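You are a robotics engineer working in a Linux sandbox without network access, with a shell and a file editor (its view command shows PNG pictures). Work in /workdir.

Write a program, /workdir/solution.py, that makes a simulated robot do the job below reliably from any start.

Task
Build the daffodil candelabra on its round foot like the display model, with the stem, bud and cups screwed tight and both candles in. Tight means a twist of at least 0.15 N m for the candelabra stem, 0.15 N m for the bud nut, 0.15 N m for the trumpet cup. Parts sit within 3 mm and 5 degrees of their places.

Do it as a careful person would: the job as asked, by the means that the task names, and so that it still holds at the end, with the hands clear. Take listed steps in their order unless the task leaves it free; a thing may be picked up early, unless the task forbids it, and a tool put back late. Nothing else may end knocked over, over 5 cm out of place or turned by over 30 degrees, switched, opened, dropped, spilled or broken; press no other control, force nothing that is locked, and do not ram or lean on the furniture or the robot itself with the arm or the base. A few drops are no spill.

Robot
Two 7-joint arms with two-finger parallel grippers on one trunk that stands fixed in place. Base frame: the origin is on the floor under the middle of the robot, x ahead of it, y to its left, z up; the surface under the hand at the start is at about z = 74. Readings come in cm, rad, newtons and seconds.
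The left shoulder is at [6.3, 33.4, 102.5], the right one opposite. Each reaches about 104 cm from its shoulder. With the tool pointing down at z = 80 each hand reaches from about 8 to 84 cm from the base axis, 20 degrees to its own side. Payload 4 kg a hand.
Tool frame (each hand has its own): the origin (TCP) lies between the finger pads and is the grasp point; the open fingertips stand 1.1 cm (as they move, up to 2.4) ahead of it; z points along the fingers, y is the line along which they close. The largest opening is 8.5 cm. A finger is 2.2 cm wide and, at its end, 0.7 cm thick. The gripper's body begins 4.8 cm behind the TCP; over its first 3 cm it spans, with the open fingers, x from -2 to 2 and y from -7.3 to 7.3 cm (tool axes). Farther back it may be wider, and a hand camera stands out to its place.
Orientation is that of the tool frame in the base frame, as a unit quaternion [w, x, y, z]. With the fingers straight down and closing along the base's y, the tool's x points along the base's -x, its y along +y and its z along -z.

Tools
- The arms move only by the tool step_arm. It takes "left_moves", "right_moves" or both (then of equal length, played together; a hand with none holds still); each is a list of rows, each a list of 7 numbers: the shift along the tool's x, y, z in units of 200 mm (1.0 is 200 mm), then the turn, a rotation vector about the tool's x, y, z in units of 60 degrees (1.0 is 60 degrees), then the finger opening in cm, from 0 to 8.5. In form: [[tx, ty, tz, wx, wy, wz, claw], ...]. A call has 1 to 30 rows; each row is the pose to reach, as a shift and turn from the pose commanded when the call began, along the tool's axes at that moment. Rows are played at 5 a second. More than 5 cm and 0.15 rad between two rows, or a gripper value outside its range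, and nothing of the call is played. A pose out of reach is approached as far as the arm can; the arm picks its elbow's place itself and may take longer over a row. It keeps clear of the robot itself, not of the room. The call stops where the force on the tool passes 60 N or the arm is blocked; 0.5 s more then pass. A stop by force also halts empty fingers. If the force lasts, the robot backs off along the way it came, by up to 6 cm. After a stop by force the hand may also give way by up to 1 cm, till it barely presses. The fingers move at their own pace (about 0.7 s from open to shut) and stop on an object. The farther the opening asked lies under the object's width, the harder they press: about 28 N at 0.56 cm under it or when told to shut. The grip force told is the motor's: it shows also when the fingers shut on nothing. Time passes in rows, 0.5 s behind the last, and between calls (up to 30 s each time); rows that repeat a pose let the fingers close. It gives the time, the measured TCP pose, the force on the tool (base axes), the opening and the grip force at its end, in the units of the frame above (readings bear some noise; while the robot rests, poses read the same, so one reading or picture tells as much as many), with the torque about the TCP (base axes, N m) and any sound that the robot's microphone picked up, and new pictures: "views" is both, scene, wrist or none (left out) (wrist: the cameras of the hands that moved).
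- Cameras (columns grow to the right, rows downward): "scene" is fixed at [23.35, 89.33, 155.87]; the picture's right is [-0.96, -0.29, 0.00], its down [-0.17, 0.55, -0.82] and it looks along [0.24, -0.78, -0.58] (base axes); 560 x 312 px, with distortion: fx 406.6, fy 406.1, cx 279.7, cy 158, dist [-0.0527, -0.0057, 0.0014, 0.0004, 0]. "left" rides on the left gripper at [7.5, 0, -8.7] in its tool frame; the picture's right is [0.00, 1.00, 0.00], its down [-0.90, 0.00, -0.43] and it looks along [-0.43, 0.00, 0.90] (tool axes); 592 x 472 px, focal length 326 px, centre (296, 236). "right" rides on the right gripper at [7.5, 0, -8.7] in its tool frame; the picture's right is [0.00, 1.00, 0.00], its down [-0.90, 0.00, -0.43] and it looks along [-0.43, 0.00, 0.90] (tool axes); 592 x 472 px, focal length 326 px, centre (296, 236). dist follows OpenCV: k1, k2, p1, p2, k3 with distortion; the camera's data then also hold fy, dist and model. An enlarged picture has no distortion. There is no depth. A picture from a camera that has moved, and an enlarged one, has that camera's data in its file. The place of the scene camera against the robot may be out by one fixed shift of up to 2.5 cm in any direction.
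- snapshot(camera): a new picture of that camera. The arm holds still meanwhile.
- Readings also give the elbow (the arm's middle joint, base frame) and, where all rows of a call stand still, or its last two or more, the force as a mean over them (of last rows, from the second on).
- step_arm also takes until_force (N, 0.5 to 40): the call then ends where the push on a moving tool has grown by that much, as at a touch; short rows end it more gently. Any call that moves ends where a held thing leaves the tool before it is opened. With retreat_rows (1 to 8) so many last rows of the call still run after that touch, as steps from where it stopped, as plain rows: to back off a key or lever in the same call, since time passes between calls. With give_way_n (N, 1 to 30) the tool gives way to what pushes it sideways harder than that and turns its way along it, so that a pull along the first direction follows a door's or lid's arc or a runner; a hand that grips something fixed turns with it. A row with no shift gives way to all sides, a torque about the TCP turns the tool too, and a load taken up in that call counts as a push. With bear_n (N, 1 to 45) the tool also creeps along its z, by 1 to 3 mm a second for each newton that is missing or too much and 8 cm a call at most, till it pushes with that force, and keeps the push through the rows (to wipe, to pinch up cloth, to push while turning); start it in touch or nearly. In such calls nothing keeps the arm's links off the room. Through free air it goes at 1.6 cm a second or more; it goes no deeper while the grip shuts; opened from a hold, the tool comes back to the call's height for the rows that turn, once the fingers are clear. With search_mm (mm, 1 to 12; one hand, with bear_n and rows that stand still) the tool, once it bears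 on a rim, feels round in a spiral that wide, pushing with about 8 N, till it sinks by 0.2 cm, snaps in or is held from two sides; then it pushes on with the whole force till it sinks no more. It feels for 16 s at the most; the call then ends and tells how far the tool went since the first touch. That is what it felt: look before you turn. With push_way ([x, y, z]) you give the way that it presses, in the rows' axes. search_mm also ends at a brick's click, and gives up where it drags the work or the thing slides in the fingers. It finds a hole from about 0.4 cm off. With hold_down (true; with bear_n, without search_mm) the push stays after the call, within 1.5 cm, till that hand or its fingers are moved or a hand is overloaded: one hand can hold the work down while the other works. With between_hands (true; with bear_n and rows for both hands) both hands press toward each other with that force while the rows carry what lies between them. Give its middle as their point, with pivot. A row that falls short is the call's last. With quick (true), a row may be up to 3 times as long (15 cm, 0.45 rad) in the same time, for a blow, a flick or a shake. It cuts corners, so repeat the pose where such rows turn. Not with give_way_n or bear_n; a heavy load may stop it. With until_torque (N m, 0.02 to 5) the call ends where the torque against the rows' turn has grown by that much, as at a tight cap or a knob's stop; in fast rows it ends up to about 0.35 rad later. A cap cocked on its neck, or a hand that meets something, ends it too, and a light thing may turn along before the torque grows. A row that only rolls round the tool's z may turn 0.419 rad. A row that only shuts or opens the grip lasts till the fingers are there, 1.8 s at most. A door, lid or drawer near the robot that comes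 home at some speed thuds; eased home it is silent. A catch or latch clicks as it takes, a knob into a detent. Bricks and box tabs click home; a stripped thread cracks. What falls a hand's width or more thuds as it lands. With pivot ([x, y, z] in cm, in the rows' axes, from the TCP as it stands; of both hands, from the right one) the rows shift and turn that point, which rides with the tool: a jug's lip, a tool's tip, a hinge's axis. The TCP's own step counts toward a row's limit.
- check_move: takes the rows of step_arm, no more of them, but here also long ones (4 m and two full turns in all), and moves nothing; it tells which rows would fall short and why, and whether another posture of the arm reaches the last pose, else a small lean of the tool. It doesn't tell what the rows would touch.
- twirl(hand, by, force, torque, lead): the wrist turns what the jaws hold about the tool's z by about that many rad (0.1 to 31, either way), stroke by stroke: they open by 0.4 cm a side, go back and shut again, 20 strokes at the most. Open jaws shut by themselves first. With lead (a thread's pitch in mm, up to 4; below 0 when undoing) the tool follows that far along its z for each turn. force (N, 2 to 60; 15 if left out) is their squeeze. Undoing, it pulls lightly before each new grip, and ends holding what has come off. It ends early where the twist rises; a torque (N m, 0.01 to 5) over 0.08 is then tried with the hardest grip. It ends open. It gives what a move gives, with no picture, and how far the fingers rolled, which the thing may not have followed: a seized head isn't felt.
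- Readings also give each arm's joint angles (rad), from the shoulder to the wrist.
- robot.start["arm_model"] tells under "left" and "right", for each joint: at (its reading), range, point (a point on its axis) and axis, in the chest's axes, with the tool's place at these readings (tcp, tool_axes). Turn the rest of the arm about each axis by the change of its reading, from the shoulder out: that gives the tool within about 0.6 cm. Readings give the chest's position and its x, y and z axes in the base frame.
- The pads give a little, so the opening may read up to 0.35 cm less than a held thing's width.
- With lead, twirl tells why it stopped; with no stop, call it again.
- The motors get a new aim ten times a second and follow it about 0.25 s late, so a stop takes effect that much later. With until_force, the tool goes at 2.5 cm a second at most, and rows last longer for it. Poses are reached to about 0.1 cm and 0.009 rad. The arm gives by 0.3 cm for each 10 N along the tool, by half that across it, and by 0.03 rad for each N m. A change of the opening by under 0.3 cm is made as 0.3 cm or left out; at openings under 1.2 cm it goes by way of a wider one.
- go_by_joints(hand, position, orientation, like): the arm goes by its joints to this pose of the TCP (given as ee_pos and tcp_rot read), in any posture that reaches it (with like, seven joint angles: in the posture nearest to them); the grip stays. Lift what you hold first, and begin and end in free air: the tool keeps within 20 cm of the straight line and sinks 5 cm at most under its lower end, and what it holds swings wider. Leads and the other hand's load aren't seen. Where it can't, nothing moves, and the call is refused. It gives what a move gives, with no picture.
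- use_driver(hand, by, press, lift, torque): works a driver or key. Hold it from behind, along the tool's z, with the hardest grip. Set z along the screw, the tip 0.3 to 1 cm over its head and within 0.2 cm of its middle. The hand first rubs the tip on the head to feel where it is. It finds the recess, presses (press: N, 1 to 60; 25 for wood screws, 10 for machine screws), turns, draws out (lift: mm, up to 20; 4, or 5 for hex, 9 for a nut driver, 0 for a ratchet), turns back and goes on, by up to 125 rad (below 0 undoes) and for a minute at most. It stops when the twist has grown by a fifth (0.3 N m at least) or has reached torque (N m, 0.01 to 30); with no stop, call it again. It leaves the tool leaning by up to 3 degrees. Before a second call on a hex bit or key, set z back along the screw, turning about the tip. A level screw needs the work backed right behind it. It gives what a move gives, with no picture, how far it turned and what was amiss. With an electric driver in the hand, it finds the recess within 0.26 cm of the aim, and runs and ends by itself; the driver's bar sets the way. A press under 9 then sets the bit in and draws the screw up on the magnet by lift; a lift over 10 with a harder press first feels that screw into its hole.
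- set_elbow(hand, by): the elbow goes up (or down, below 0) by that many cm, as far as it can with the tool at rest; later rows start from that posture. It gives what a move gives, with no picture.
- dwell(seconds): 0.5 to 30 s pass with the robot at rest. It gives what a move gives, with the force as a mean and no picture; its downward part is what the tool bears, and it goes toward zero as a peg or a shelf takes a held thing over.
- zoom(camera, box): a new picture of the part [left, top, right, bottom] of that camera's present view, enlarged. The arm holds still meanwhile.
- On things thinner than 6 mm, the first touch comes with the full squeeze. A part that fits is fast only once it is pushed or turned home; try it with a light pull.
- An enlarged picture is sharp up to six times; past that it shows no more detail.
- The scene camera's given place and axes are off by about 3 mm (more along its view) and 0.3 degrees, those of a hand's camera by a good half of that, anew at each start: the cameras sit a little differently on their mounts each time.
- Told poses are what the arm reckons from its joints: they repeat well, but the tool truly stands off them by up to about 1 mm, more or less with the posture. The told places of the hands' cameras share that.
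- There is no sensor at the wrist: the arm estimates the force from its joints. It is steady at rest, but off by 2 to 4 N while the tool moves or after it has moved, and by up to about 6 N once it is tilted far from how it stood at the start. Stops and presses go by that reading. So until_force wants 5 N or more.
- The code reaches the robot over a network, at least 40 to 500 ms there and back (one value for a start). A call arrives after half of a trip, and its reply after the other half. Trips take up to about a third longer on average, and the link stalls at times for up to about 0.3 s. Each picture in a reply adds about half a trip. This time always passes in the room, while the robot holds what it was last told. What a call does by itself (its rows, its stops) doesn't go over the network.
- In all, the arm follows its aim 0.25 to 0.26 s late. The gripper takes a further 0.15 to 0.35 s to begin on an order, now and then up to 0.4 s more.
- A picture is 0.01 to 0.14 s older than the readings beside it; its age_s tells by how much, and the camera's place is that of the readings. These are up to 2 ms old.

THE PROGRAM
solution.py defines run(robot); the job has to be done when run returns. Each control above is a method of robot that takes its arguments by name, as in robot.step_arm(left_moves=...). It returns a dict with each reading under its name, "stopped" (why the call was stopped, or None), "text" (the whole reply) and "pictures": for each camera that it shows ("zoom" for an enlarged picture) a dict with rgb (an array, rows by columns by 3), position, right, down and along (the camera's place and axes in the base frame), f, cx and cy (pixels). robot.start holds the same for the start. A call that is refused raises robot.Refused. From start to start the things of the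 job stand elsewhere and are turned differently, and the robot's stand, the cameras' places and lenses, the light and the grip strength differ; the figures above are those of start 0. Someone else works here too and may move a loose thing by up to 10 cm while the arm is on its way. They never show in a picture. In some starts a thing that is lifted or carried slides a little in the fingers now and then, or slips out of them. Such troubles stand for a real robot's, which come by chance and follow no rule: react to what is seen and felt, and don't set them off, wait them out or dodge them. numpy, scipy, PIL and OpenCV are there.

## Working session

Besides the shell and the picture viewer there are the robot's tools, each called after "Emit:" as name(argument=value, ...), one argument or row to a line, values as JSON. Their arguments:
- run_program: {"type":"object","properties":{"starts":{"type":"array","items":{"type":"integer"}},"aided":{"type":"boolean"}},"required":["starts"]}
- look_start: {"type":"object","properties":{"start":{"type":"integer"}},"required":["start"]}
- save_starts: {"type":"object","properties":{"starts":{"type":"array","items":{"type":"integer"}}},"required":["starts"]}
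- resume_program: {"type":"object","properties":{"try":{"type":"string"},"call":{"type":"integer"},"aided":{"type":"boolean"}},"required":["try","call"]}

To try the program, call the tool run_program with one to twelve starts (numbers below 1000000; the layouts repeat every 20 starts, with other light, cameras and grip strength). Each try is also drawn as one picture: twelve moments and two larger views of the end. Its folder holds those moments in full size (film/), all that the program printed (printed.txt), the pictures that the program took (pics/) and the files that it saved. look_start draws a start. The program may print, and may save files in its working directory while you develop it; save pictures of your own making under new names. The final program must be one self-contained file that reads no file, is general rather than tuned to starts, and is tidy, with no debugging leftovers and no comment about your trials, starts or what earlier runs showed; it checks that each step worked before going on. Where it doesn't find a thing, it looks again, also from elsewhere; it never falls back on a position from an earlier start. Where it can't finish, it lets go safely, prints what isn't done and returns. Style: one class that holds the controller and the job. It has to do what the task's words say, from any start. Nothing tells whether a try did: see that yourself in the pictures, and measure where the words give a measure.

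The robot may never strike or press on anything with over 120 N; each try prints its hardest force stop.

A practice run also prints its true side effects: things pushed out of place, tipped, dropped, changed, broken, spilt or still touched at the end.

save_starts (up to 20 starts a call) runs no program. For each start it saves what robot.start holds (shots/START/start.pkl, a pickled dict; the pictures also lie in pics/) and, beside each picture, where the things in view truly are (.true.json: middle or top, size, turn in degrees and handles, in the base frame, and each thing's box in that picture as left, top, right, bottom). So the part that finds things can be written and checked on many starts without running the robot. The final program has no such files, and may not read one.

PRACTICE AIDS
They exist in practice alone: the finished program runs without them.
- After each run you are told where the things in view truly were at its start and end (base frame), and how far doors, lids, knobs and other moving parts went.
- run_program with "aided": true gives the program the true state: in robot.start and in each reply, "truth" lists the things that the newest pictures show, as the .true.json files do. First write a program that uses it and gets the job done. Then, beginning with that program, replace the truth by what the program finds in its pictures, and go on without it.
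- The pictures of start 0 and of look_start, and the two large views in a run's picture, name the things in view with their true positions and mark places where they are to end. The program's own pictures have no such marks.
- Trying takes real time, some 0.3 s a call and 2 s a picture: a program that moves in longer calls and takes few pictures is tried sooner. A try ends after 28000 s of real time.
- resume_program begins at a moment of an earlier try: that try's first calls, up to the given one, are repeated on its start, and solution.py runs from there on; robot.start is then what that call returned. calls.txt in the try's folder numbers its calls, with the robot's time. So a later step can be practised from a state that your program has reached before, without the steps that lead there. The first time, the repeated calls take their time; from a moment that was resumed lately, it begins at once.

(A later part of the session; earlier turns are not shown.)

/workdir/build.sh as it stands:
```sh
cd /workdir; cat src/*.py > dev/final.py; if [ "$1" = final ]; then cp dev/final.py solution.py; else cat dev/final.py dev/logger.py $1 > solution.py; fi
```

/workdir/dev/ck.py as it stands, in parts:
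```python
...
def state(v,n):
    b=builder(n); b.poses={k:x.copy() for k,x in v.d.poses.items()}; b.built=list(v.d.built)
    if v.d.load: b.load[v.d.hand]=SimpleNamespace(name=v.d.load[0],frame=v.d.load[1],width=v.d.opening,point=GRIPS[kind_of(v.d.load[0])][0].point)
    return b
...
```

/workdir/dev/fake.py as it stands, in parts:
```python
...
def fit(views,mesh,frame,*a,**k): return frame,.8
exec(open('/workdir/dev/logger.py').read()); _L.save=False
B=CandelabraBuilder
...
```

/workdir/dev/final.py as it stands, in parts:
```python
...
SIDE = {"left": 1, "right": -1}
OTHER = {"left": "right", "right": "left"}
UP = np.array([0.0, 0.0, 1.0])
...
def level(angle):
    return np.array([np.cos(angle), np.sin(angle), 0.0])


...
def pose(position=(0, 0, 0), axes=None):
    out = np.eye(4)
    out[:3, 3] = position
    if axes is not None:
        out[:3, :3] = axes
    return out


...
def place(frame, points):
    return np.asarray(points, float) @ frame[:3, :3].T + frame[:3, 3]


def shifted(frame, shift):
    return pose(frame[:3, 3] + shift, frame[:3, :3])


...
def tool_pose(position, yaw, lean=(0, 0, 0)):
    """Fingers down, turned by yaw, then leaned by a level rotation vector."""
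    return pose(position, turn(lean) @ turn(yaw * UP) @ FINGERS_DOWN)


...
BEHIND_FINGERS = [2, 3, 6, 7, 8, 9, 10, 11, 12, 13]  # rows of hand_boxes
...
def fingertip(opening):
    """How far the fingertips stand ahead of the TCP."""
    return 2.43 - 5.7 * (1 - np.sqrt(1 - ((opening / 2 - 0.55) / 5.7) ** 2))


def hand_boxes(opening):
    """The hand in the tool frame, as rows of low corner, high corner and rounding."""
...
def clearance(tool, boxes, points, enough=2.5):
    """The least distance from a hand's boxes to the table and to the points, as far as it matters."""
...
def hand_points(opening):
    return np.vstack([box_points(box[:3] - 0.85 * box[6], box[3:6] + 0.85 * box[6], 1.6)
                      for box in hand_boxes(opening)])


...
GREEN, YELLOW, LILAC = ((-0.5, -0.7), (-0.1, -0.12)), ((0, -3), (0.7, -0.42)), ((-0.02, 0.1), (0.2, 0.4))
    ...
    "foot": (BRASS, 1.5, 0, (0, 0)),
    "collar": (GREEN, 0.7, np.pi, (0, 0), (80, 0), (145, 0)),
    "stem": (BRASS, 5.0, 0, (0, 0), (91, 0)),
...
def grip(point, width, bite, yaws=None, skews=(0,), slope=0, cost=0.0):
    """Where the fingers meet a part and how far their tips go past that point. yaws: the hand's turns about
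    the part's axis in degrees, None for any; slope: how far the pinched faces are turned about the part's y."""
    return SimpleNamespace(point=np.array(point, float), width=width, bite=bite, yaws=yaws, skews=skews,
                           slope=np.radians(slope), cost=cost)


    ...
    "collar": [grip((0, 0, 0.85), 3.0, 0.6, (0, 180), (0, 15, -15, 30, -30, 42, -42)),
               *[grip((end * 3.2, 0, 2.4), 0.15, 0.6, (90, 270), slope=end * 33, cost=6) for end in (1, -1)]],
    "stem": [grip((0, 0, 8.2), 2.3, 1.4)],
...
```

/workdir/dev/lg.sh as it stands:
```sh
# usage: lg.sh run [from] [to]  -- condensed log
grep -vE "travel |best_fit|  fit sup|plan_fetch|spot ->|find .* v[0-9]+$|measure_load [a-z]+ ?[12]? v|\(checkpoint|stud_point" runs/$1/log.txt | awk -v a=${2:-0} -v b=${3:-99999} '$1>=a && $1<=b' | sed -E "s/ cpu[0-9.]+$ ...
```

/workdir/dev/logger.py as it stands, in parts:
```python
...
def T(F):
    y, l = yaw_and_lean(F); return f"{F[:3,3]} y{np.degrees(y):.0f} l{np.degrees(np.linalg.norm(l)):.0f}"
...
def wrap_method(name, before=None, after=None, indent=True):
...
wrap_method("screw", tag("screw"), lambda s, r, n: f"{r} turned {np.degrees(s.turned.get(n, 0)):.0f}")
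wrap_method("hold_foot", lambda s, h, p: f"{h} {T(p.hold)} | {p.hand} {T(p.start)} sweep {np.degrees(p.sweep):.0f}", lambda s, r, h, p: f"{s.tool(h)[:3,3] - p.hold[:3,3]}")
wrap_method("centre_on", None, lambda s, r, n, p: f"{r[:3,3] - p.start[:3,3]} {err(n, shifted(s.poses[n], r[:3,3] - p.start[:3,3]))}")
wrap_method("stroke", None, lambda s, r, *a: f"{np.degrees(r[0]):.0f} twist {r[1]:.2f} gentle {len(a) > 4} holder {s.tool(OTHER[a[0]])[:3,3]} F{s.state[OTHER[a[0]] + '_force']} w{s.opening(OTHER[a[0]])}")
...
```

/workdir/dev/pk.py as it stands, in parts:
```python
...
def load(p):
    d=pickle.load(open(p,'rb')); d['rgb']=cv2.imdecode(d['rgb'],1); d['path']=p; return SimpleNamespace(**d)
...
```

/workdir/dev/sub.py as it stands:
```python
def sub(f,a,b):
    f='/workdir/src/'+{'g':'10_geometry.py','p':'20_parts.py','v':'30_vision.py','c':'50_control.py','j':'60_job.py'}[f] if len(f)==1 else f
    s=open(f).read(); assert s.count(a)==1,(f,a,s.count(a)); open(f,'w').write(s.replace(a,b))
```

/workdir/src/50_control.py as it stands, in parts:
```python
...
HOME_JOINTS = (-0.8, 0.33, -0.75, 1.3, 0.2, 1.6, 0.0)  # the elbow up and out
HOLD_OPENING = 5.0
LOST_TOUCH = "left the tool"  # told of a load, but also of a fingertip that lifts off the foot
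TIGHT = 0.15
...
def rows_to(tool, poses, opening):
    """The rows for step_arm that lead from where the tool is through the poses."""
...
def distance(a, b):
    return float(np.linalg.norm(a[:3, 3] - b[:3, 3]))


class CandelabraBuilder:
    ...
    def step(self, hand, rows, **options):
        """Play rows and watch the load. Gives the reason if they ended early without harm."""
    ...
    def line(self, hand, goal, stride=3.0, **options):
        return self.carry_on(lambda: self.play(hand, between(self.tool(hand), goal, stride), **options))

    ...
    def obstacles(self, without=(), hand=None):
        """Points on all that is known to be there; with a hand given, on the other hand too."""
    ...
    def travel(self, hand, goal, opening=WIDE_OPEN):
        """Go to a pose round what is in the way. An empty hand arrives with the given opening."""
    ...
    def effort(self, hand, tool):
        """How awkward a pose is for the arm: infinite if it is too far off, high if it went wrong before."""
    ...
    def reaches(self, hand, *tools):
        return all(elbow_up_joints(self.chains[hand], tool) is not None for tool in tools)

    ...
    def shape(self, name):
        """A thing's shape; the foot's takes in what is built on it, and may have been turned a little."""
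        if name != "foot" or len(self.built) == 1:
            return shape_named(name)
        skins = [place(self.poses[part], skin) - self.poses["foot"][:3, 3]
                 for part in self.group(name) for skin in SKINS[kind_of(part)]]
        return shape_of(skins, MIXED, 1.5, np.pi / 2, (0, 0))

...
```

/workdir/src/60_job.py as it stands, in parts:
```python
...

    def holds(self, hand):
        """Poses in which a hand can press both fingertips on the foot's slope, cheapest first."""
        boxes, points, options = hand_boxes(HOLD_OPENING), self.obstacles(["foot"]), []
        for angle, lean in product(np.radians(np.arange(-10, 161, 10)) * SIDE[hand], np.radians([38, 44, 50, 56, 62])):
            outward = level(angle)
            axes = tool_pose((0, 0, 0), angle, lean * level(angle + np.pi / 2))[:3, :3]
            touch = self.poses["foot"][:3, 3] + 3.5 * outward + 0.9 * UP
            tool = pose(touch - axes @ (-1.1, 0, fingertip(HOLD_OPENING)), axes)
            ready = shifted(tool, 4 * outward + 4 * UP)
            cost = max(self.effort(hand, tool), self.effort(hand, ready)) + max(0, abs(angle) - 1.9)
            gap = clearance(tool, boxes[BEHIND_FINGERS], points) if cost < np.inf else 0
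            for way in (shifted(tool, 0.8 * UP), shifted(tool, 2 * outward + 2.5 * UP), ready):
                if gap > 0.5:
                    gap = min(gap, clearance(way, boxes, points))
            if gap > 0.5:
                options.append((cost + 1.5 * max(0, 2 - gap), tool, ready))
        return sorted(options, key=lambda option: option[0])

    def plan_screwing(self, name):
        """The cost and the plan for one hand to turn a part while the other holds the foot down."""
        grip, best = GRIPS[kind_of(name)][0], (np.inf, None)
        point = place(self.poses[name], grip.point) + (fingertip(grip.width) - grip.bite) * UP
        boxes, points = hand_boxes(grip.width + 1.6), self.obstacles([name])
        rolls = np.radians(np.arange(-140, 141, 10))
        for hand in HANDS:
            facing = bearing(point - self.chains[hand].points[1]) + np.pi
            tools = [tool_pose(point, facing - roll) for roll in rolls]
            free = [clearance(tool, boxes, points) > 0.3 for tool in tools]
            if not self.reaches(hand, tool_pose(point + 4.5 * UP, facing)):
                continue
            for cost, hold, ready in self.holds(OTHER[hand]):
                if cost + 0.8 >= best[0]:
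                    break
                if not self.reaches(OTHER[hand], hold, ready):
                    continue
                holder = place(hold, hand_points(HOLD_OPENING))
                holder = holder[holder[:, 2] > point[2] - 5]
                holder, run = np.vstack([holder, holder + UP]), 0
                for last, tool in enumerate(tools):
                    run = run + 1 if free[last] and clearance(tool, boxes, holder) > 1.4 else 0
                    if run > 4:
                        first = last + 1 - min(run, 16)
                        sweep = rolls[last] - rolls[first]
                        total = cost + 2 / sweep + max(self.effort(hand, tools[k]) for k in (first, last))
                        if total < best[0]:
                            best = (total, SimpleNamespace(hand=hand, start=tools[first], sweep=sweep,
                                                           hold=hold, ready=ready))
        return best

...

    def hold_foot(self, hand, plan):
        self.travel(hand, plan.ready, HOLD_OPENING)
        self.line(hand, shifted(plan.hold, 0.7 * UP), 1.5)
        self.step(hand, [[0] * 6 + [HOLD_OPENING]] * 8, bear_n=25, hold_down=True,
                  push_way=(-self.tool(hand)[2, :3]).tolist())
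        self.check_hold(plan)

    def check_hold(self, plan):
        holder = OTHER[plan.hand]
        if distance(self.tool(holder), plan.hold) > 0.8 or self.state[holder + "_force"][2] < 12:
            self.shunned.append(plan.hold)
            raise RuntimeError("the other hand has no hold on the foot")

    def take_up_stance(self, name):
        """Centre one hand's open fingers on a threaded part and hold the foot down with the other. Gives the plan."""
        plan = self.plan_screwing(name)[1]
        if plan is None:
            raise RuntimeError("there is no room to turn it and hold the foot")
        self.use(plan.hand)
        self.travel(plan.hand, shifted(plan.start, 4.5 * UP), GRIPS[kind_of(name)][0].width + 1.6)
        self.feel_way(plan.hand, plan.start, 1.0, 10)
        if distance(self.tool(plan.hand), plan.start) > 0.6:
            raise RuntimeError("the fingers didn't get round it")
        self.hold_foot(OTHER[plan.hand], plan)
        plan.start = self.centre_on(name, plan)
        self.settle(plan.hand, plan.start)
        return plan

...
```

```bash
cd /workdir && W=190 bash dev/lg.sh 021_start109 0 3000 | awk '/install bud/{f=1} /install petals 1/{f=0} f' | grep -v "unwind\|go_by_joints\|height_on_seat -> None\|measure_load\|until_torque" | sed -E 's/stopped in row/row/; s/the held thing left the tool/LOST/' | cut -c1-165 | sed -n 5,90p; grep -l twirl runs/*/calls.txt | head
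```

```text
 576.2 #308 pick -> w 2.6 grip 22.9
 576.2 #308 insert bud v56
 583.5 #316 match -> foot [33.37 -1.84 74. ] y-0 t0.1 ERR[ 0.07 -0.04 0.05] true [33.3, -1.8, 76.3] y101.0 t0
 583.5 #316 follow_leaves -> collar y-31 t0.0 arm y-23 t0.0 true arm1] y-23.0 t0 collar5] y-30.0 t0
 597.7 #324 step right {'until_force': 6} [33.33 -1.9 92.01] y-118 l1 F [0.9, 1.1, 0.1] tz 0.2 w 2.6 row 6 (right hand): the force on the tool changed by as much as 
 599.6 #325 step right {'until_force': 6} [33.33 -1.9 92.01] y-118 l1 F [0.8, 1.1, 0.0] tz 0.19 w 2.6 row 3 (right hand): the force on the tool changed by as much as
 599.6 #325 release [33.38 -1.82 88.63] y40 t0.2 off [0.02 0.03 0.19]
 609.4 #336 match -> foot [33.37 -1.83 74.02] y-0 t0.1 ERR[ 0.07 -0.03 0.07] true [33.3, -1.8, 76.3] y101.0 t0
 609.4 #336 follow_leaves -> collar y-31 t0.0 arm y-23 t0.0 true arm1] y-23.0 t0 collar5] y-30.0 t0
 609.4 #336 height_on_seat -> 0.7060010269689911 [33.37 -1.83 88.53] y40 t0.0 ERR[ 0.07 -0.03 0.13] true [33.3, -1.8, 90.5] y-126.0 t0
 609.4 #336 screw bud v66
 620.3 #339 step right {'until_force': 10} [33.31 -1.82 91.87] y-51 l0 F [1.3, 1.7, 0.8] tz 0.05 w 4.24 
 620.3 #339 hold_foot left [35.68 2.16 77. ] y60 l56 | right [33.37 -1.83 91.91] y-51 l0 sweep 150
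 631.8 #343 step left {'bear_n': 25, 'hold_down': True} [35.73 2.26 77.24] y60 l56 F [2.7, 7.1, 23.1] tz 0.21 w 4.67 
 631.8 #343 hold_foot -> [0.05 0.1 0.24]
 632.8 #344 step right {} [33.35 -1.91 91.88] y-64 l0 F [-0.3, 0.7, -0.4] tz 0.13 w 4.24 row 1 (left hand): LOST 
 640.2 #348 centre_on -> [-0. -0.09 -0. ] ERR[ 0.07 -0.13 0.13] true [33.3, -1.8, 90.5] y-126.0 t0
 643.7 #350 step right {} [33.42 -1.88 91.94] y-51 l0 F [-1.4, 0.2, -0.8] tz 0.08 w 4.24 row 1 (left hand): LOST 
 655.9 #355 step right {} [33.32 -1.95 91.95] y-100 l0 F [-0.4, 1.3, -0.2] tz 0.19 w 3.48 row 5 (left hand): LOST 
 657.4 #356 stroke -> 150 twist -0.04 gentle False holder [35.99 2.38 77.02] F[5.2, 8.7, 26.1] w4.77
 663.4 #358 step right {} [33.08 -2.07 91.82] y159 l1 F [0.8, -1.7, -0.8] tz 0.05 w 2.6 row 7 (left hand): LOST 
 665.1 #359 step right {} [33.06 -2.1 91.81] y159 l0 F [-0.4, -0.7, -1.5] tz 0.06 w 2.6 row 1 (left hand): LOST 
 667.6 #361 step right {} [33. -2.13 91.81] y159 l0 F [-2.9, -1.5, -1.1] tz 0.1 w 2.6 row 1 (left hand): LOST 
 671.6 #363 stroke -> 150 twist 0.10 gentle False holder [35.86 2.41 76.97] F[2.9, 8.8, 24.5] w4.85
 682.6 #368 stroke -> 150 twist -0.03 gentle False holder [35.85 2.38 76.97] F[2.9, 8.6, 24.7] w4.85
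 692.0 #372 stroke -> 150 twist 0.00 gentle False holder [35.84 2.36 76.96] F[2.7, 9.1, 24.6] w4.88
 702.5 #377 stroke -> 151 twist -0.05 gentle False holder [35.8 2.35 76.94] F[3.5, 9.0, 24.0] w4.92
 712.1 #381 stroke -> 150 twist 0.14 gentle False holder [35.78 2.34 76.94] F[2.7, 9.7, 25.3] w4.88
 722.7 #386 stroke -> 150 twist 0.06 gentle False holder [35.79 2.31 76.94] F[2.7, 9.1, 24.3] w4.88
 732.0 #390 stroke -> 150 twist 0.04 gentle False holder [35.88 2.45 76.75] F[3.3, 11.2, 23.2] w4.92
 741.4 #394 stroke -> 150 twist -0.02 gentle False holder [36.01 2.5 76.58] F[4.5, 11.3, 22.9] w4.88
 750.6 #398 stroke -> 150 twist 0.17 gentle False holder [36.16 2.55 76.13] F[4.3, 11.6, 25.0] w4.88
 751.7 #399 screw RAISED RuntimeError('the other hand has no hold on the foot')
 751.7 #399 draw_back 
 756.0 #401 step left {} [36.65 3.91 76.52] y60 l56 F [2.0, 1.8, -0.5] tz 0.03 w 6.08 row 3 (left hand): LOST 
 776.1 #416 match -> foot [33.11 -3.17 74.02] y-12 t0.3 ERR[ 0.02 -0.06 0.07] true [33.1, -3.1, 76.3] y99.0 t0
 785.5 #424 match -> foot [33.11 -3.17 74.02] y0 t0.3 ERR[ 0.01 -0.06 0.07] true [33.1, -3.1, 76.3] y99.0 t0
 785.5 #424 follow_leaves -> collar y-33 t0.0 arm y-35 t0.0 true arm1] y-35.0 t0 collar5] y-32.0 t0
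 785.5 #424 height_on_seat -> 0.26123296909031524 [33.11 -3.17 88.08] y29 t0.0 ERR[ 0.01 -0.07 0.08] true [33.1, -3.1, 90.1] y8.0 t0
 785.5 #424 screw bud v76
 796.0 #427 step right {'until_force': 10} [33.13 -3.13 91.49] y-52 l0 F [0.8, 0.5, 0.6] tz 0.14 w 4.24 
 796.0 #427 hold_foot left [35.41 0.83 77. ] y60 l56 | right [33.11 -3.17 91.46] y-52 l0 sweep 150
 807.7 #431 step left {'bear_n': 25, 'hold_down': True} [35.46 0.89 77.12] y60 l56 F [3.9, 4.9, 23.7] tz 0.27 w 5.21 
 807.7 #431 hold_foot -> [0.04 0.07 0.12]
 810.6 #432 step right {} [32.97 -2.99 91.54] y158 l1 F [0.6, 1.3, -1.8] tz 0.16 w 4.24 row 7 (left hand): LOST 
 815.0 #436 centre_on -> [ 0.04 0.02 -0.02] ERR[ 0.05 -0.05 0.07] true [33.1, -3.1, 90.1] y8.0 t0
 827.4 #442 stroke -> 150 twist 0.03 gentle False holder [35.53 0.99 77.14] F[3.3, 7.4, 27.5] w5.07
 835.7 #446 stroke -> 150 twist -0.01 gentle False holder [35.56 1.02 77.16] F[3.6, 6.1, 25.4] w4.88
 844.4 #450 step right {} [33.12 -3.16 91.34] y-167 l0 F [0.0, 1.5, -1.4] tz 0.14 w 3.48 row 2 (left hand): LOST 
 846.7 #451 stroke -> 150 twist 0.07 gentle False holder [35.57 1.02 77.13] F[3.8, 6.6, 24.9] w4.88
 857.0 #455 stroke -> 150 twist 0.05 gentle False holder [35.54 0.94 77.11] F[2.6, 8.1, 26.0] w4.85
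 869.5 #459 stroke -> 97 twist -0.05 gentle True holder [35.41 0.85 77.11] F[1.8, 5.2, 25.3] w4.81
 882.3 #465 stroke -> 54 twist 0.04 gentle True holder [35.38 0.8 77.08] F[1.3, 3.8, 23.8] w4.81
 895.8 #470 stroke -> 97 twist 0.02 gentle True holder [35.35 0.75 77.09] F[0.8, 1.7, 23.9] w4.81
 907.3 #476 stroke -> 47 twist 0.19 gentle True holder [35.37 0.76 77.07] F[1.7, 2.8, 24.9] w4.85
 916.3 #482 stroke -> 11 twist 0.26 gentle True holder [35.41 0.72 77.09] F[1.7, 0.5, 23.6] w4.85
 925.0 #487 step right {} [32.82 -3.27 91.29] y-67 l0 F [-0.8, -0.2, -1.2] tz 0.08 w 3.51 row 1 (left hand): LOST 
 928.6 #489 step right {} [32.58 -3.39 91.29] y-52 l0 F [-1.0, 0.3, -1.0] tz 0.14 w 3.51 row 1 (left hand): LOST 
 930.5 #490 stroke -> 15 twist 0.23 gentle True holder [35.75 1.09 76.15] F[5.0, 8.8, 26.2] w4.81
 932.4 #491 step right {} [32.99 -3.27 91.26] y-52 l0 F [-2.2, -1.6, -1.7] tz 0.04 w 3.55 row 1 (left hand): LOST 
 934.0 #492 screw RAISED RuntimeError('the other hand has no hold on the foot')
 934.0 #492 draw_back 
 937.9 #494 step left {} [36.35 2.61 76.39] y60 l56 F [1.8, 1.5, -0.3] tz -0.01 w 6.29 row 3 (left hand): LOST 
 958.0 #509 match -> foot [32.87 -4.6 74. ] y-10 t0.1 ERR[-0.03 -0.1 0.05] true [32.9, -4.5, 76.3] y101.0 t0
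 966.5 #517 match -> foot [32.85 -4.58 74.04] y-0 t0.1 ERR[-0.04 -0.08 0.09] true [32.9, -4.5, 76.3] y101.0 t0
 966.5 #517 follow_leaves -> collar y-31 t0.0 arm y-44 t0.0 true arm1] y-44.0 t0 collar5] y-31.0 t0
 966.5 #517 height_on_seat -> -0.04817992976872176 [32.85 -4.58 87.84] y19 t0.0 ERR[-0.05 -0.08 0.14] true [32.9, -4.5, 89.8] y-142.0 t0
 966.5 #517 screw bud v86
 988.9 #523 step left {'until_force': 10} [32.82 -4.66 91.25] y-155 l0 F [0.1, 0.2, -1.2] tz 0.27 w 4.24 
 988.9 #523 hold_foot right [37.4 -5.38 77.02] y-10 l56 | left [32.85 -4.58 91.22] y-155 l0 sweep 150
1002.1 #528 step right {'bear_n': 25, 'hold_down': True} [37.73 -5.42 77.21] y-10 l56 F [2.8, -1.5, 24.1] tz 0.37 w 4.71 
1002.1 #528 hold_foot -> [ 0.33 -0.04 0.18]
1003.4 #529 step left {} [32.84 -4.63 91.23] y177 l0 F [-0.3, -1.4, 0.7] tz 0.48 w 4.24 row 2 (right hand): LOST 
1004.8 #530 step left {} [32.84 -4.63 91.26] y153 l0 F [0.2, -0.5, 0.0] tz 0.26 w 4.24 row 2 (right hand): LOST 
1010.5 #534 centre_on -> [ 0.05 0.04 -0.19] ERR[ 0.01 -0.05 -0.04] true [32.9, -4.5, 89.8] y-142.0 t0
1021.9 #541 stroke -> 23 twist 0.19 gentle True holder [37.77 -5.32 77.13] F[2.9, -0.2, 24.3] w4.96
1029.5 #547 stroke -> 5 twist 0.17 gentle True holder [37.77 -5.32 77.13] F[2.8, -0.1, 24.2] w4.96
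1036.3 #552 stroke -> 7 twist 0.14 gentle True holder [37.76 -5.32 77.13] F[2.7, -0.2, 24.2] w4.96
1043.9 #558 stroke -> 7 twist -0.01 gentle True holder [37.75 -5.31 77.13] F[2.7, -0.2, 24.2] w4.96
1054.1 #564 stroke -> 32 twist 0.20 gentle True holder [37.75 -5.32 77.13] F[2.8, -0.1, 24.3] w4.96
1068.9 #569 stroke -> 97 twist 0.15 gentle True holder [37.74 -5.31 77.13] F[2.5, -0.3, 24.2] w4.96
1080.7 #574 stroke -> 63 twist 0.10 gentle True holder [37.73 -5.31 77.13] F[2.5, -0.4, 24.2] w4.96
1088.6 #579 stroke -> 19 twist 0.17 gentle True holder [37.73 -5.31 77.13] F[2.4, -0.2, 24.3] w4.96
1096.6 #585 stroke -> 14 twist 0.15 gentle True holder [37.74 -5.32 77.13] F[2.2, -0.2, 24.3] w4.96
1104.5 #591 stroke -> 13 twist 0.20 gentle True holder [37.74 -5.32 77.13] F[2.4, -0.2, 24.3] w4.96
1112.4 #597 stroke -> 12 twist 0.24 gentle True holder [37.73 -5.32 77.13] F[2.1, 0.0, 24.4] w4.96
runs/004_start3/calls.txt
runs/007_start1/calls.txt
runs/007_start11/calls.txt
runs/007_start2/calls.txt
runs/007_start7/calls.txt
```

```bash
cd /workdir && grep -h "bear_n': 25" runs/021_*/log.txt runs/018_*/log.txt | sed -E 's/.*\] (y-?[0-9]+ l[0-9]+) F \[(.*)\] tz .* w ([0-9.]+).*/\1 \2 \3/' | tr -d , | awk '{y=substr($1,2)*3.14159/180; printf "%s out %.1f side %.1f z %.0f w %s\n", $2, $3*cos(y)+$4*sin(y), -$3*sin(y)+$4*cos(y), $5, $6}' | sort -k3 -n | awk 'NR%6==1 || $3>5' ; ls runs/021_start109 | head -5; ls runs/021_start109/film; sed -n 1,3p runs/021_start109/calls.txt | cut -c1-200; grep -h -i "twirl" runs/007_start1/calls.txt | head -3 | cut -c1-250; grep -i "grip\|twirl" runs/007_start1/printed.txt | head -8 | cut -c1-300
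```

```text
l63 out -4.4 side 1.9 z 21 w 5.53
l63 out -0.7 side 4.8 z 25 w 4.83
l63 out 0.4 side 2.9 z 23 w 4.88
l63 out 1.4 side 2.1 z 24 w 5.11
l57 out 2.0 side -7.0 z 24 w 4.89
l63 out 2.8 side -3.9 z 26 w 4.75
l57 out 3.5 side -4.5 z 26 w 4.73
l56 out 3.9 side -0.9 z 21 w 5.53
l57 out 4.2 side -3.0 z 22 w 5.97
l63 out 4.8 side 3.7 z 26 w 4.84
l63 out 5.1 side -4.0 z 25 w 5.24
l63 out 5.2 side 3.7 z 25 w 4.84
l63 out 5.3 side -5.0 z 25 w 5.24
l63 out 5.3 side 4.1 z 26 w 4.4
l50 out 5.4 side -3.3 z 25 w 4.93
l51 out 5.8 side -5.2 z 26 w 4.87
l63 out 5.8 side 0.1 z 23 w 4.81
l63 out 5.8 side 4.2 z 24 w 4.88
l44 out 5.9 side 0.2 z 23 w 5.07
l57 out 5.9 side -2.5 z 25 w 5.07
l57 out 6.0 side -6.1 z 26 w 4.89
l56 out 6.2 side -0.9 z 24 w 5.21
l57 out 6.2 side -1.4 z 22 w 5.15
l63 out 6.2 side 2.8 z 26 w 4.99
l63 out 6.6 side -0.9 z 24 w 4.75
l57 out 6.7 side -5.2 z 24 w 4.92
l63 out 6.8 side 4.2 z 24 w 4.33
l57 out 6.9 side 0.8 z 24 w 4.81
l57 out 7.1 side -2.5 z 25 w 4.84
l57 out 7.1 side -3.2 z 23 w 4.85
l57 out 7.1 side -4.3 z 25 w 4.95
l62 out 7.4 side 0.6 z 27 w 4.95
l63 out 7.4 side -1.4 z 23 w 4.95
l63 out 7.4 side -7.1 z 23 w 5.15
l56 out 7.5 side 1.2 z 23 w 4.67
l57 out 7.5 side -6.7 z 25 w 5.12
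l63 out 7.6 side -3.6 z 24 w 4.6
l57 out 8.0 side -6.1 z 25 w 5.27
l63 out 8.3 side -5.3 z 23 w 4.77
l63 out 8.7 side -0.4 z 24 w 5.37
l63 out 8.7 side -4.9 z 24 w 4.64
l63 out 9.3 side -2.8 z 27 w 5.35
l57 out 9.5 side -2.2 z 25 w 4.89
l63 out 9.5 side -9.0 z 26 w 4.96
l57 out 11.0 side -10.7 z 27 w 4.88
calls.txt
ck0076.pkl
ck0105.pkl
ck0112.pkl
ck0142.pkl
00_0s.png
01_80s.png
02_126s.png
03_216s.png
04_301s.png
05_468s.png
06_647s.png
07_940s.png
08_1106s.png
09_1361s.png
10_1590s.png
11_1936s.png
1 0.2 s check_move
2 3.5 s step_arm
3 3.9 s zoom
120 206.8 s twirl
242 465.9 s twirl
```

```bash
cd /workdir && python - <<'EOF'
import pickle,glob,cv2,numpy as np
ims=[]
for n in (64,65,66,67,76,77):
    f=glob.glob(f'runs/021_start109/v{n:03d}_*.pkl')[0]; d=pickle.load(open(f,'rb')); im=cv2.imdecode(d['rgb'],1)[...,::-1]
    ims.append(cv2.resize(im,(444,354))); print(f)
a=np.vstack([np.hstack(ims[:3]),np.hstack(ims[3:])])
b=[cv2.imread(f'runs/021_start109/film/{x}') for x in('06_647s.png','07_940s.png')]
print(b[0].shape)
b=np.hstack([cv2.resize(x,(666,int(666*x.shape[0]/x.shape[1]))) for x in b])
cv2.imwrite('view/m.png',np.vstack([a,b]))
EOF
ls runs/004_start3 runs/007_start1 | head -30; grep -h -i -o ".\{0,200\}twirl.\{0,300\}" runs/004_start3/printed.txt runs/007_start*/printed.txt runs/007_start*/log.txt 2>/dev/null | head -8
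```

```text
runs/021_start109/v064_find_foot.pkl
runs/021_start109/v065_find_foot.pkl
runs/021_start109/v066_screw_bud.pkl
runs/021_start109/v067_screw_bud.pkl
runs/021_start109/v076_screw_bud.pkl
runs/021_start109/v077_screw_bud.pkl
(400, 640, 3)
runs/004_start3:
calls.txt
film
film.png
l1.pkl
l2.pkl
pics
printed.txt
r1.pkl
r2.pkl
r3.pkl
r4.pkl
solution.py
t0.pkl
t1.pkl
t2.pkl
t3.pkl
t4.pkl

runs/007_start1:
calls.txt
film
film.png
log.txt
pics
printed.txt
solution.py
v001_survey.pkl
v002_survey.pkl
v003_finger.pkl
twirl t 94.5 p [45.15, 2.29, 86.83] F [0.3, -1.3, -0.9] T [0.27, -0.11, 0.17] w 3.4 g 0.0 j7 1.435 
twirl t 163.6 p [45.04, 2.35, 86.98] F [1.3, -2.1, -1.2] T [0.3, 0.17, 0.0] w 3.4 g 0.0 j7 1.717 
twirl t 226.4 p [45.06, 2.39, 86.98] F [0.4, -1.9, -1.1] T [0.29, -0.04, 0.1] w 3.44 g 0.1 j7 1.248 
twirl t 295.0 p [44.88, 2.4, 87.09] F [1.1, -1.2, -1.5] T [0.12, 0.19, -0.02] w 3.4 g 0.0 j7 1.162 
twirl t 355.2 p [44.66, 2.25, 87.27] F [-1.0, -1.3, -0.7] T [0.28, -0.24, 0.14] w 3.32 g 0.0 j7 2.93 
[117.8] twirl start l p [47.83, 5.95, 87.39] F [0.4, 0.1, -0.4] Tz 0.03 w 3.23 g 0.0 q3 0.864 q7 -0.876 
[206.8] twirl l p [47.58, 6.14, 87.03] F [1.7, 0.2, 0.9] Tz 0.11 w 3.44 g 0.1 q3 0.298 q7 0.049 
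[353.4] twirl start r p [45.45, 9.19, 91.66] F [-0.2, 0.0, 2.0] Tz 0.02 w 4.16 g 0.3 q3 -1.082 q7 0.885 
```

View /workdir/view/m.png

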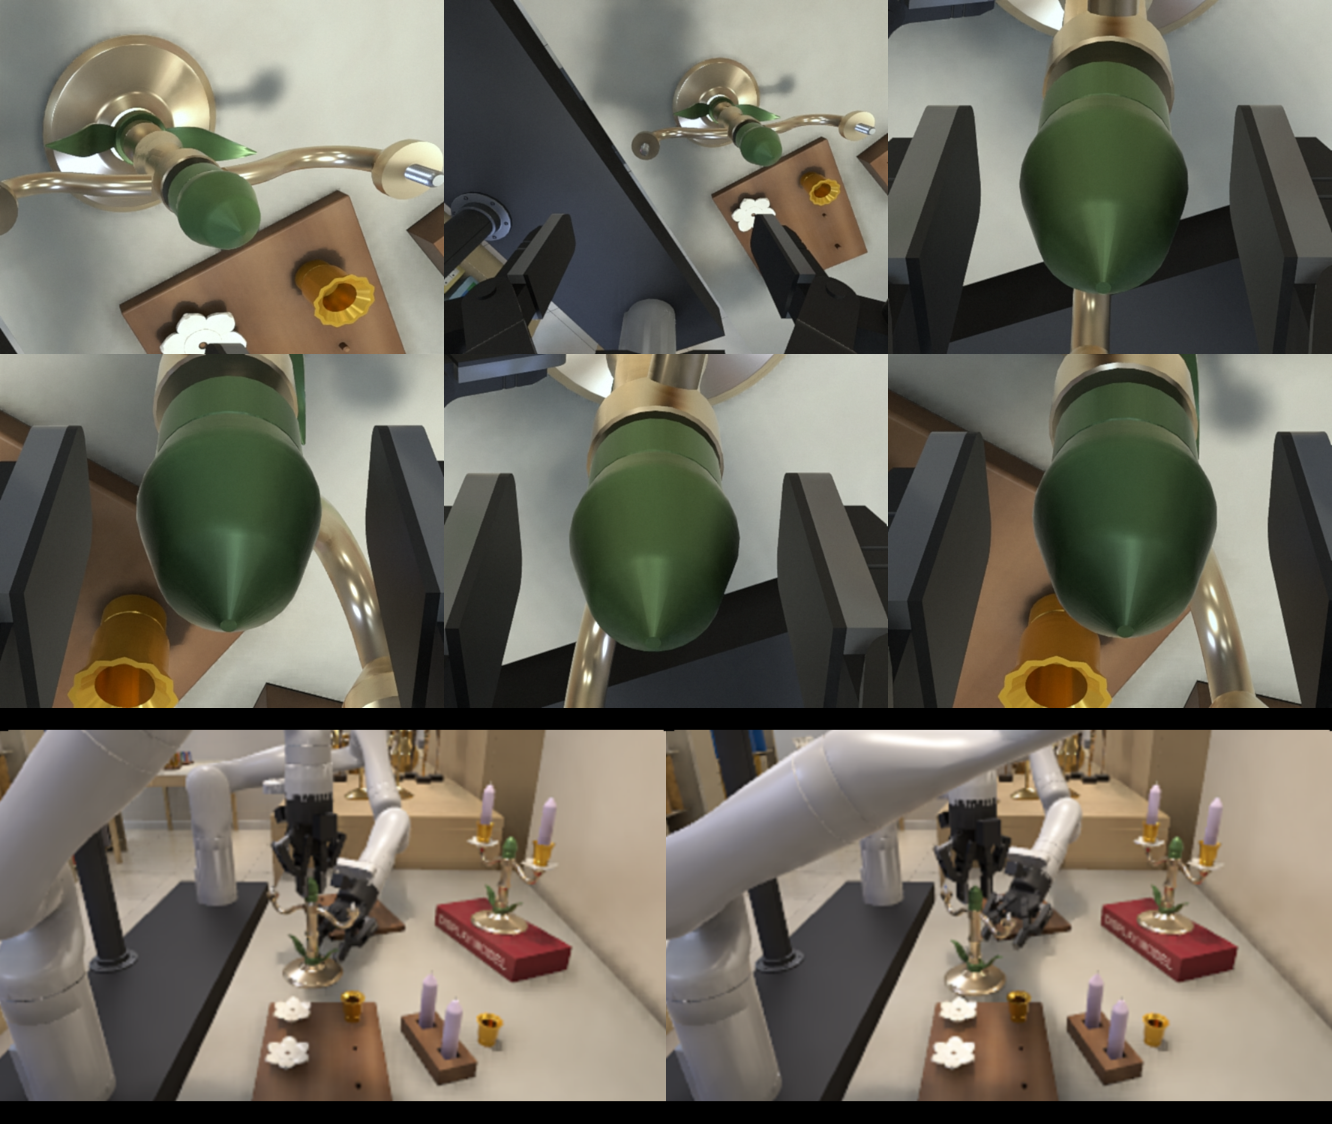

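```bash
cd /workdir && rm -rf src_bak_021 && cp -r src src_bak_021 && grep -n "HOLD_OPENING" src/*.py | cut -c1-150 && python - <<'EOF'
exec(open('/workdir/dev/sub.py').read())
sub('p','"collar": (GREEN, 0.7, np.pi, (0, 0), (80, 0), (145, 0)),','"collar": (GREEN, 0.7, np.pi, (0, 0), (90, 0), (113, 0)),')
sub('p','grip((end * 3.2, 0, 2.4), 0.15, 0.6,','grip((end * 3.2, 0, 2.4), 0.55, 0.6,')
sub('c','HOLD_OPENING = 5.0\n','HOLDS = ((2.0, 6.4, 0), (3.5, 5.0, 1.5))  # how far from the foot\'s middle, the opening, and the cost\n')
s=open('src/60_job.py').read()
a=s.index('    def holds(self, hand):'); b=s.index('    def plan_screwing')
s=s[:a]+'''    def holds(self, hand):
        """Ways for a hand to press both fingertips on the foot's slope, cheapest first."""
        points, options = self.obstacles(["foot"]), []
        angles, leans = np.radians(np.arange(-10, 161, 10)) * SIDE[hand], np.radians([38, 44, 50, 56, 62])
        for (out, opening, cost), angle, lean in product(HOLDS, angles, leans):
            outward, boxes = level(angle), hand_boxes(opening)
            axes = tool_pose((0, 0, 0), angle, lean * level(angle + np.pi / 2))[:3, :3]
            touch = self.poses["foot"][:3, 3] + out * outward + 1.0 * UP
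            tool = pose(touch - axes @ (-1.1, 0, fingertip(opening)), axes)
            ready = shifted(tool, (7.5 - out) * outward + 4 * UP)
            cost += max(self.effort(hand, tool), self.effort(hand, ready)) + max(0, abs(angle) - 1.9)
            gap = clearance(tool, boxes[BEHIND_FINGERS], points) if cost < np.inf else 0
            for way in np.linspace(shifted(tool, 0.8 * UP), ready, 3):
                if gap > 0.5:
                    gap = min(gap, clearance(way, boxes, points))
            if gap > 0.5:
                options.append(SimpleNamespace(cost=cost + 1.5 * max(0, 2 - gap), hand=hand, tool=tool, ready=ready,
                                               opening=opening))
        return sorted(options, key=lambda hold: hold.cost)

'''+s[b:]
open('src/60_job.py','w').write(s)
sub('j','''            for cost, hold, ready in self.holds(OTHER[hand]):
                if cost + 0.8 >= best[0]:
                    break
                if not self.reaches(OTHER[hand], hold, ready):
                    continue
                holder = place(hold, hand_points(HOLD_OPENING))
''','''            for hold in self.holds(OTHER[hand]):
                if hold.cost + 0.8 >= best[0]:
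                    break
                if not self.reaches(hold.hand, hold.tool, hold.ready):
                    continue
                holder = place(hold.tool, hand_points(hold.opening))
''')
sub('j','''                        total = cost + 2 / sweep + max(self.effort(hand, tools[k]) for k in (first, last))
                        if total < best[0]:
                            best = (total, SimpleNamespace(hand=hand, start=tools[first], sweep=sweep,
                                                           hold=hold, ready=ready))
''','''                        total = hold.cost + 2 / sweep + max(self.effort(hand, tools[k]) for k in (first, last))
                        if total < best[0]:
                            best = (total, SimpleNamespace(hand=hand, start=tools[first], sweep=sweep, hold=hold))
''')
s=open('src/60_job.py').read()
a=s.index('    def hold_foot(self'); b=s.index('    def take_up_stance')
s=s[:a]+'''    def hold_foot(self, hold):
        self.travel(hold.hand, hold.ready, hold.opening)
        self.line(hold.hand, shifted(hold.tool, 0.7 * UP), 1.5)
        self.step(hold.hand, [[0] * 6 + [hold.opening]] * 8, bear_n=25, hold_down=True,
                  push_way=(-self.tool(hold.hand)[2, :3]).tolist())
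        self.check_hold(hold)

    def check_hold(self, hold):
        if distance(self.tool(hold.hand), hold.tool) > 0.8 or self.state[hold.hand + "_force"][2] < 12:
            self.shunned.append(hold.tool)
            raise RuntimeError("the other hand has no hold on the foot")

'''+s[b:]
open('src/60_job.py','w').write(s)
sub('j','self.hold_foot(OTHER[plan.hand], plan)','self.hold_foot(plan.hold)')
sub('j','self.check_hold(plan)\n','self.check_hold(plan.hold)\n')
sub('j','''        holder = OTHER[plan.hand]
        self.step(holder, rows_to(self.tool(holder), [shifted(self.tool(holder), 2.0 * UP)], HOLD_OPENING))
        self.line(holder, plan.ready, 1.5)
''','''        holder = plan.hold.hand
        self.step(holder, rows_to(self.tool(holder), [shifted(self.tool(holder), 1.4 * UP)], plan.hold.opening))
        self.line(holder, plan.hold.ready, 1.5)
''')
sub('/workdir/dev/logger.py','''wrap_method("hold_foot", lambda s, h, p: f"{h} {T(p.hold)} | {p.hand} {T(p.start)} sweep {np.degrees(p.sweep):.0f}", lambda s, r, h, p: f"{s.tool(h)[:3,3] - p.hold[:3,3]}")''',
'''wrap_method("hold_foot", lambda s, p: f"{p.hand} {T(p.tool)} open {p.opening}", lambda s, r, p: f"{s.tool(p.hand)[:3,3] - p.tool[:3,3]}")''')
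sub('/workdir/dev/logger.py','''lambda s, r, n, p: f"{r[:3,3] - p.start[:3,3]} {err''','''lambda s, r, n, p: f"sweep {np.degrees(p.sweep):.0f} {r[:3,3] - p.start[:3,3]} {err''')
EOF
export OMP_NUM_THREADS=1; (timeout 560 python dev/fake.py 9 13 0 1  > /tmp/f1.txt 2>&1 &) ; timeout 560 python dev/fake.py 2 3 4 7 > /tmp/f2.txt 2>&1; sleep 30; cat /tmp/f1.txt /tmp/f2.txt | grep -v TIGHT; for n in 9 13 0 1 2 3 4 7; do echo -n "$n: "; grep "hold_foot [lr]\|centre_on" /tmp/fk$n/log.txt | sed -E 's/.*hold_foot ([lr])[a-z]* .*\] (y-?[0-9]+ l[0-9]+) open (.*)/\1 \2 \3/; s/.*sweep ([0-9]+).*/sw\1 |/' | tr '\n' ' '; echo; done
```

```text
src/50_control.py:16:HOLD_OPENING = 5.0
src/60_job.py:202:        boxes, points, options = hand_boxes(HOLD_OPENING), self.obstacles(["foot"]), []
src/60_job.py:207:            tool = pose(touch - axes @ (-1.1, 0, fingertip(HOLD_OPENING)), axes)
src/60_job.py:235:                holder = place(hold, hand_points(HOLD_OPENING))
src/60_job.py:409:        self.travel(hand, plan.ready, HOLD_OPENING)
src/60_job.py:411:        self.step(hand, [[0] * 6 + [HOLD_OPENING]] * 8, bear_n=25, hold_down=True,
src/60_job.py:438:        self.step(holder, rows_to(self.tool(holder), [shifted(self.tool(holder), 2.0 * UP)], HOLD_OPENING))
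The candelabra is built.
9 sim 857.6 cpu 62 calls 778 pics 160 noik 1 dir 165
  21.6 #18   NO IK right [55.43 -8.   78.12] y180 l30
The candelabra is built.
13 sim 851.4 cpu 71 calls 770 pics 160 noik 0 dir 120
The candelabra is built.
0 sim 808.4 cpu 47 calls 738 pics 156 noik 0 dir 150
The candelabra is built.
2 sim 800.5 cpu 39 calls 727 pics 156 noik 0 dir 0.0
The candelabra is built.
3 sim 863.5 cpu 63 calls 773 pics 160 noik 0 dir 15
The candelabra is built.
4 sim 837.2 cpu 44 calls 762 pics 156 noik 0 dir 135
The candelabra is built.
7 sim 844.6 cpu 51 calls 758 pics 156 noik 0 dir 15
9: l y50 l62 6.4 sw60 | l y50 l62 6.4 sw150 | l y50 l62 6.4 sw150 | l y50 l62 6.4 sw150 | 
13: r y-60 l56 5.0 sw70 | l y50 l62 6.4 sw150 | l y60 l56 6.4 sw150 | l y60 l56 6.4 sw150 | 
0: l y60 l56 5.0 sw70 | l y40 l62 6.4 sw150 | l y60 l56 6.4 sw150 | l y60 l56 6.4 sw150 | 
1: l y50 l62 5.0 sw90 | l y60 l62 6.4 sw150 | l y70 l56 6.4 sw150 | 
2: r y-90 l62 5.0 sw90 | r y-90 l62 5.0 sw150 | r y-90 l62 5.0 sw150 | r y-90 l62 5.0 sw150 | 
3: r y-80 l56 5.0 sw70 | r y-80 l56 5.0 sw150 | l y80 l56 6.4 sw150 | r y-80 l56 6.4 sw150 | 
4: l y90 l62 6.4 sw60 | l y90 l62 6.4 sw150 | l y90 l62 6.4 sw150 | l y90 l62 6.4 sw110 | 
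7: l y80 l62 6.4 sw60 | l y80 l62 6.4 sw150 | l y80 l62 6.4 sw150 | l y80 l62 6.4 sw150 | 
```

```bash
cd /workdir && bash build.sh && wc -l solution.py src/*.py && ls runs | tail -15
```

```text
  1907 solution.py
   197 src/10_geometry.py
   208 src/20_parts.py
   234 src/30_vision.py
   526 src/50_control.py
   610 src/60_job.py
  3682 total
018_start9
019_start9
020_start9
021_start100
021_start101
021_start102
021_start103
021_start104
021_start105
021_start106
021_start108
021_start109
021_start111
021_start113
021_start117
```

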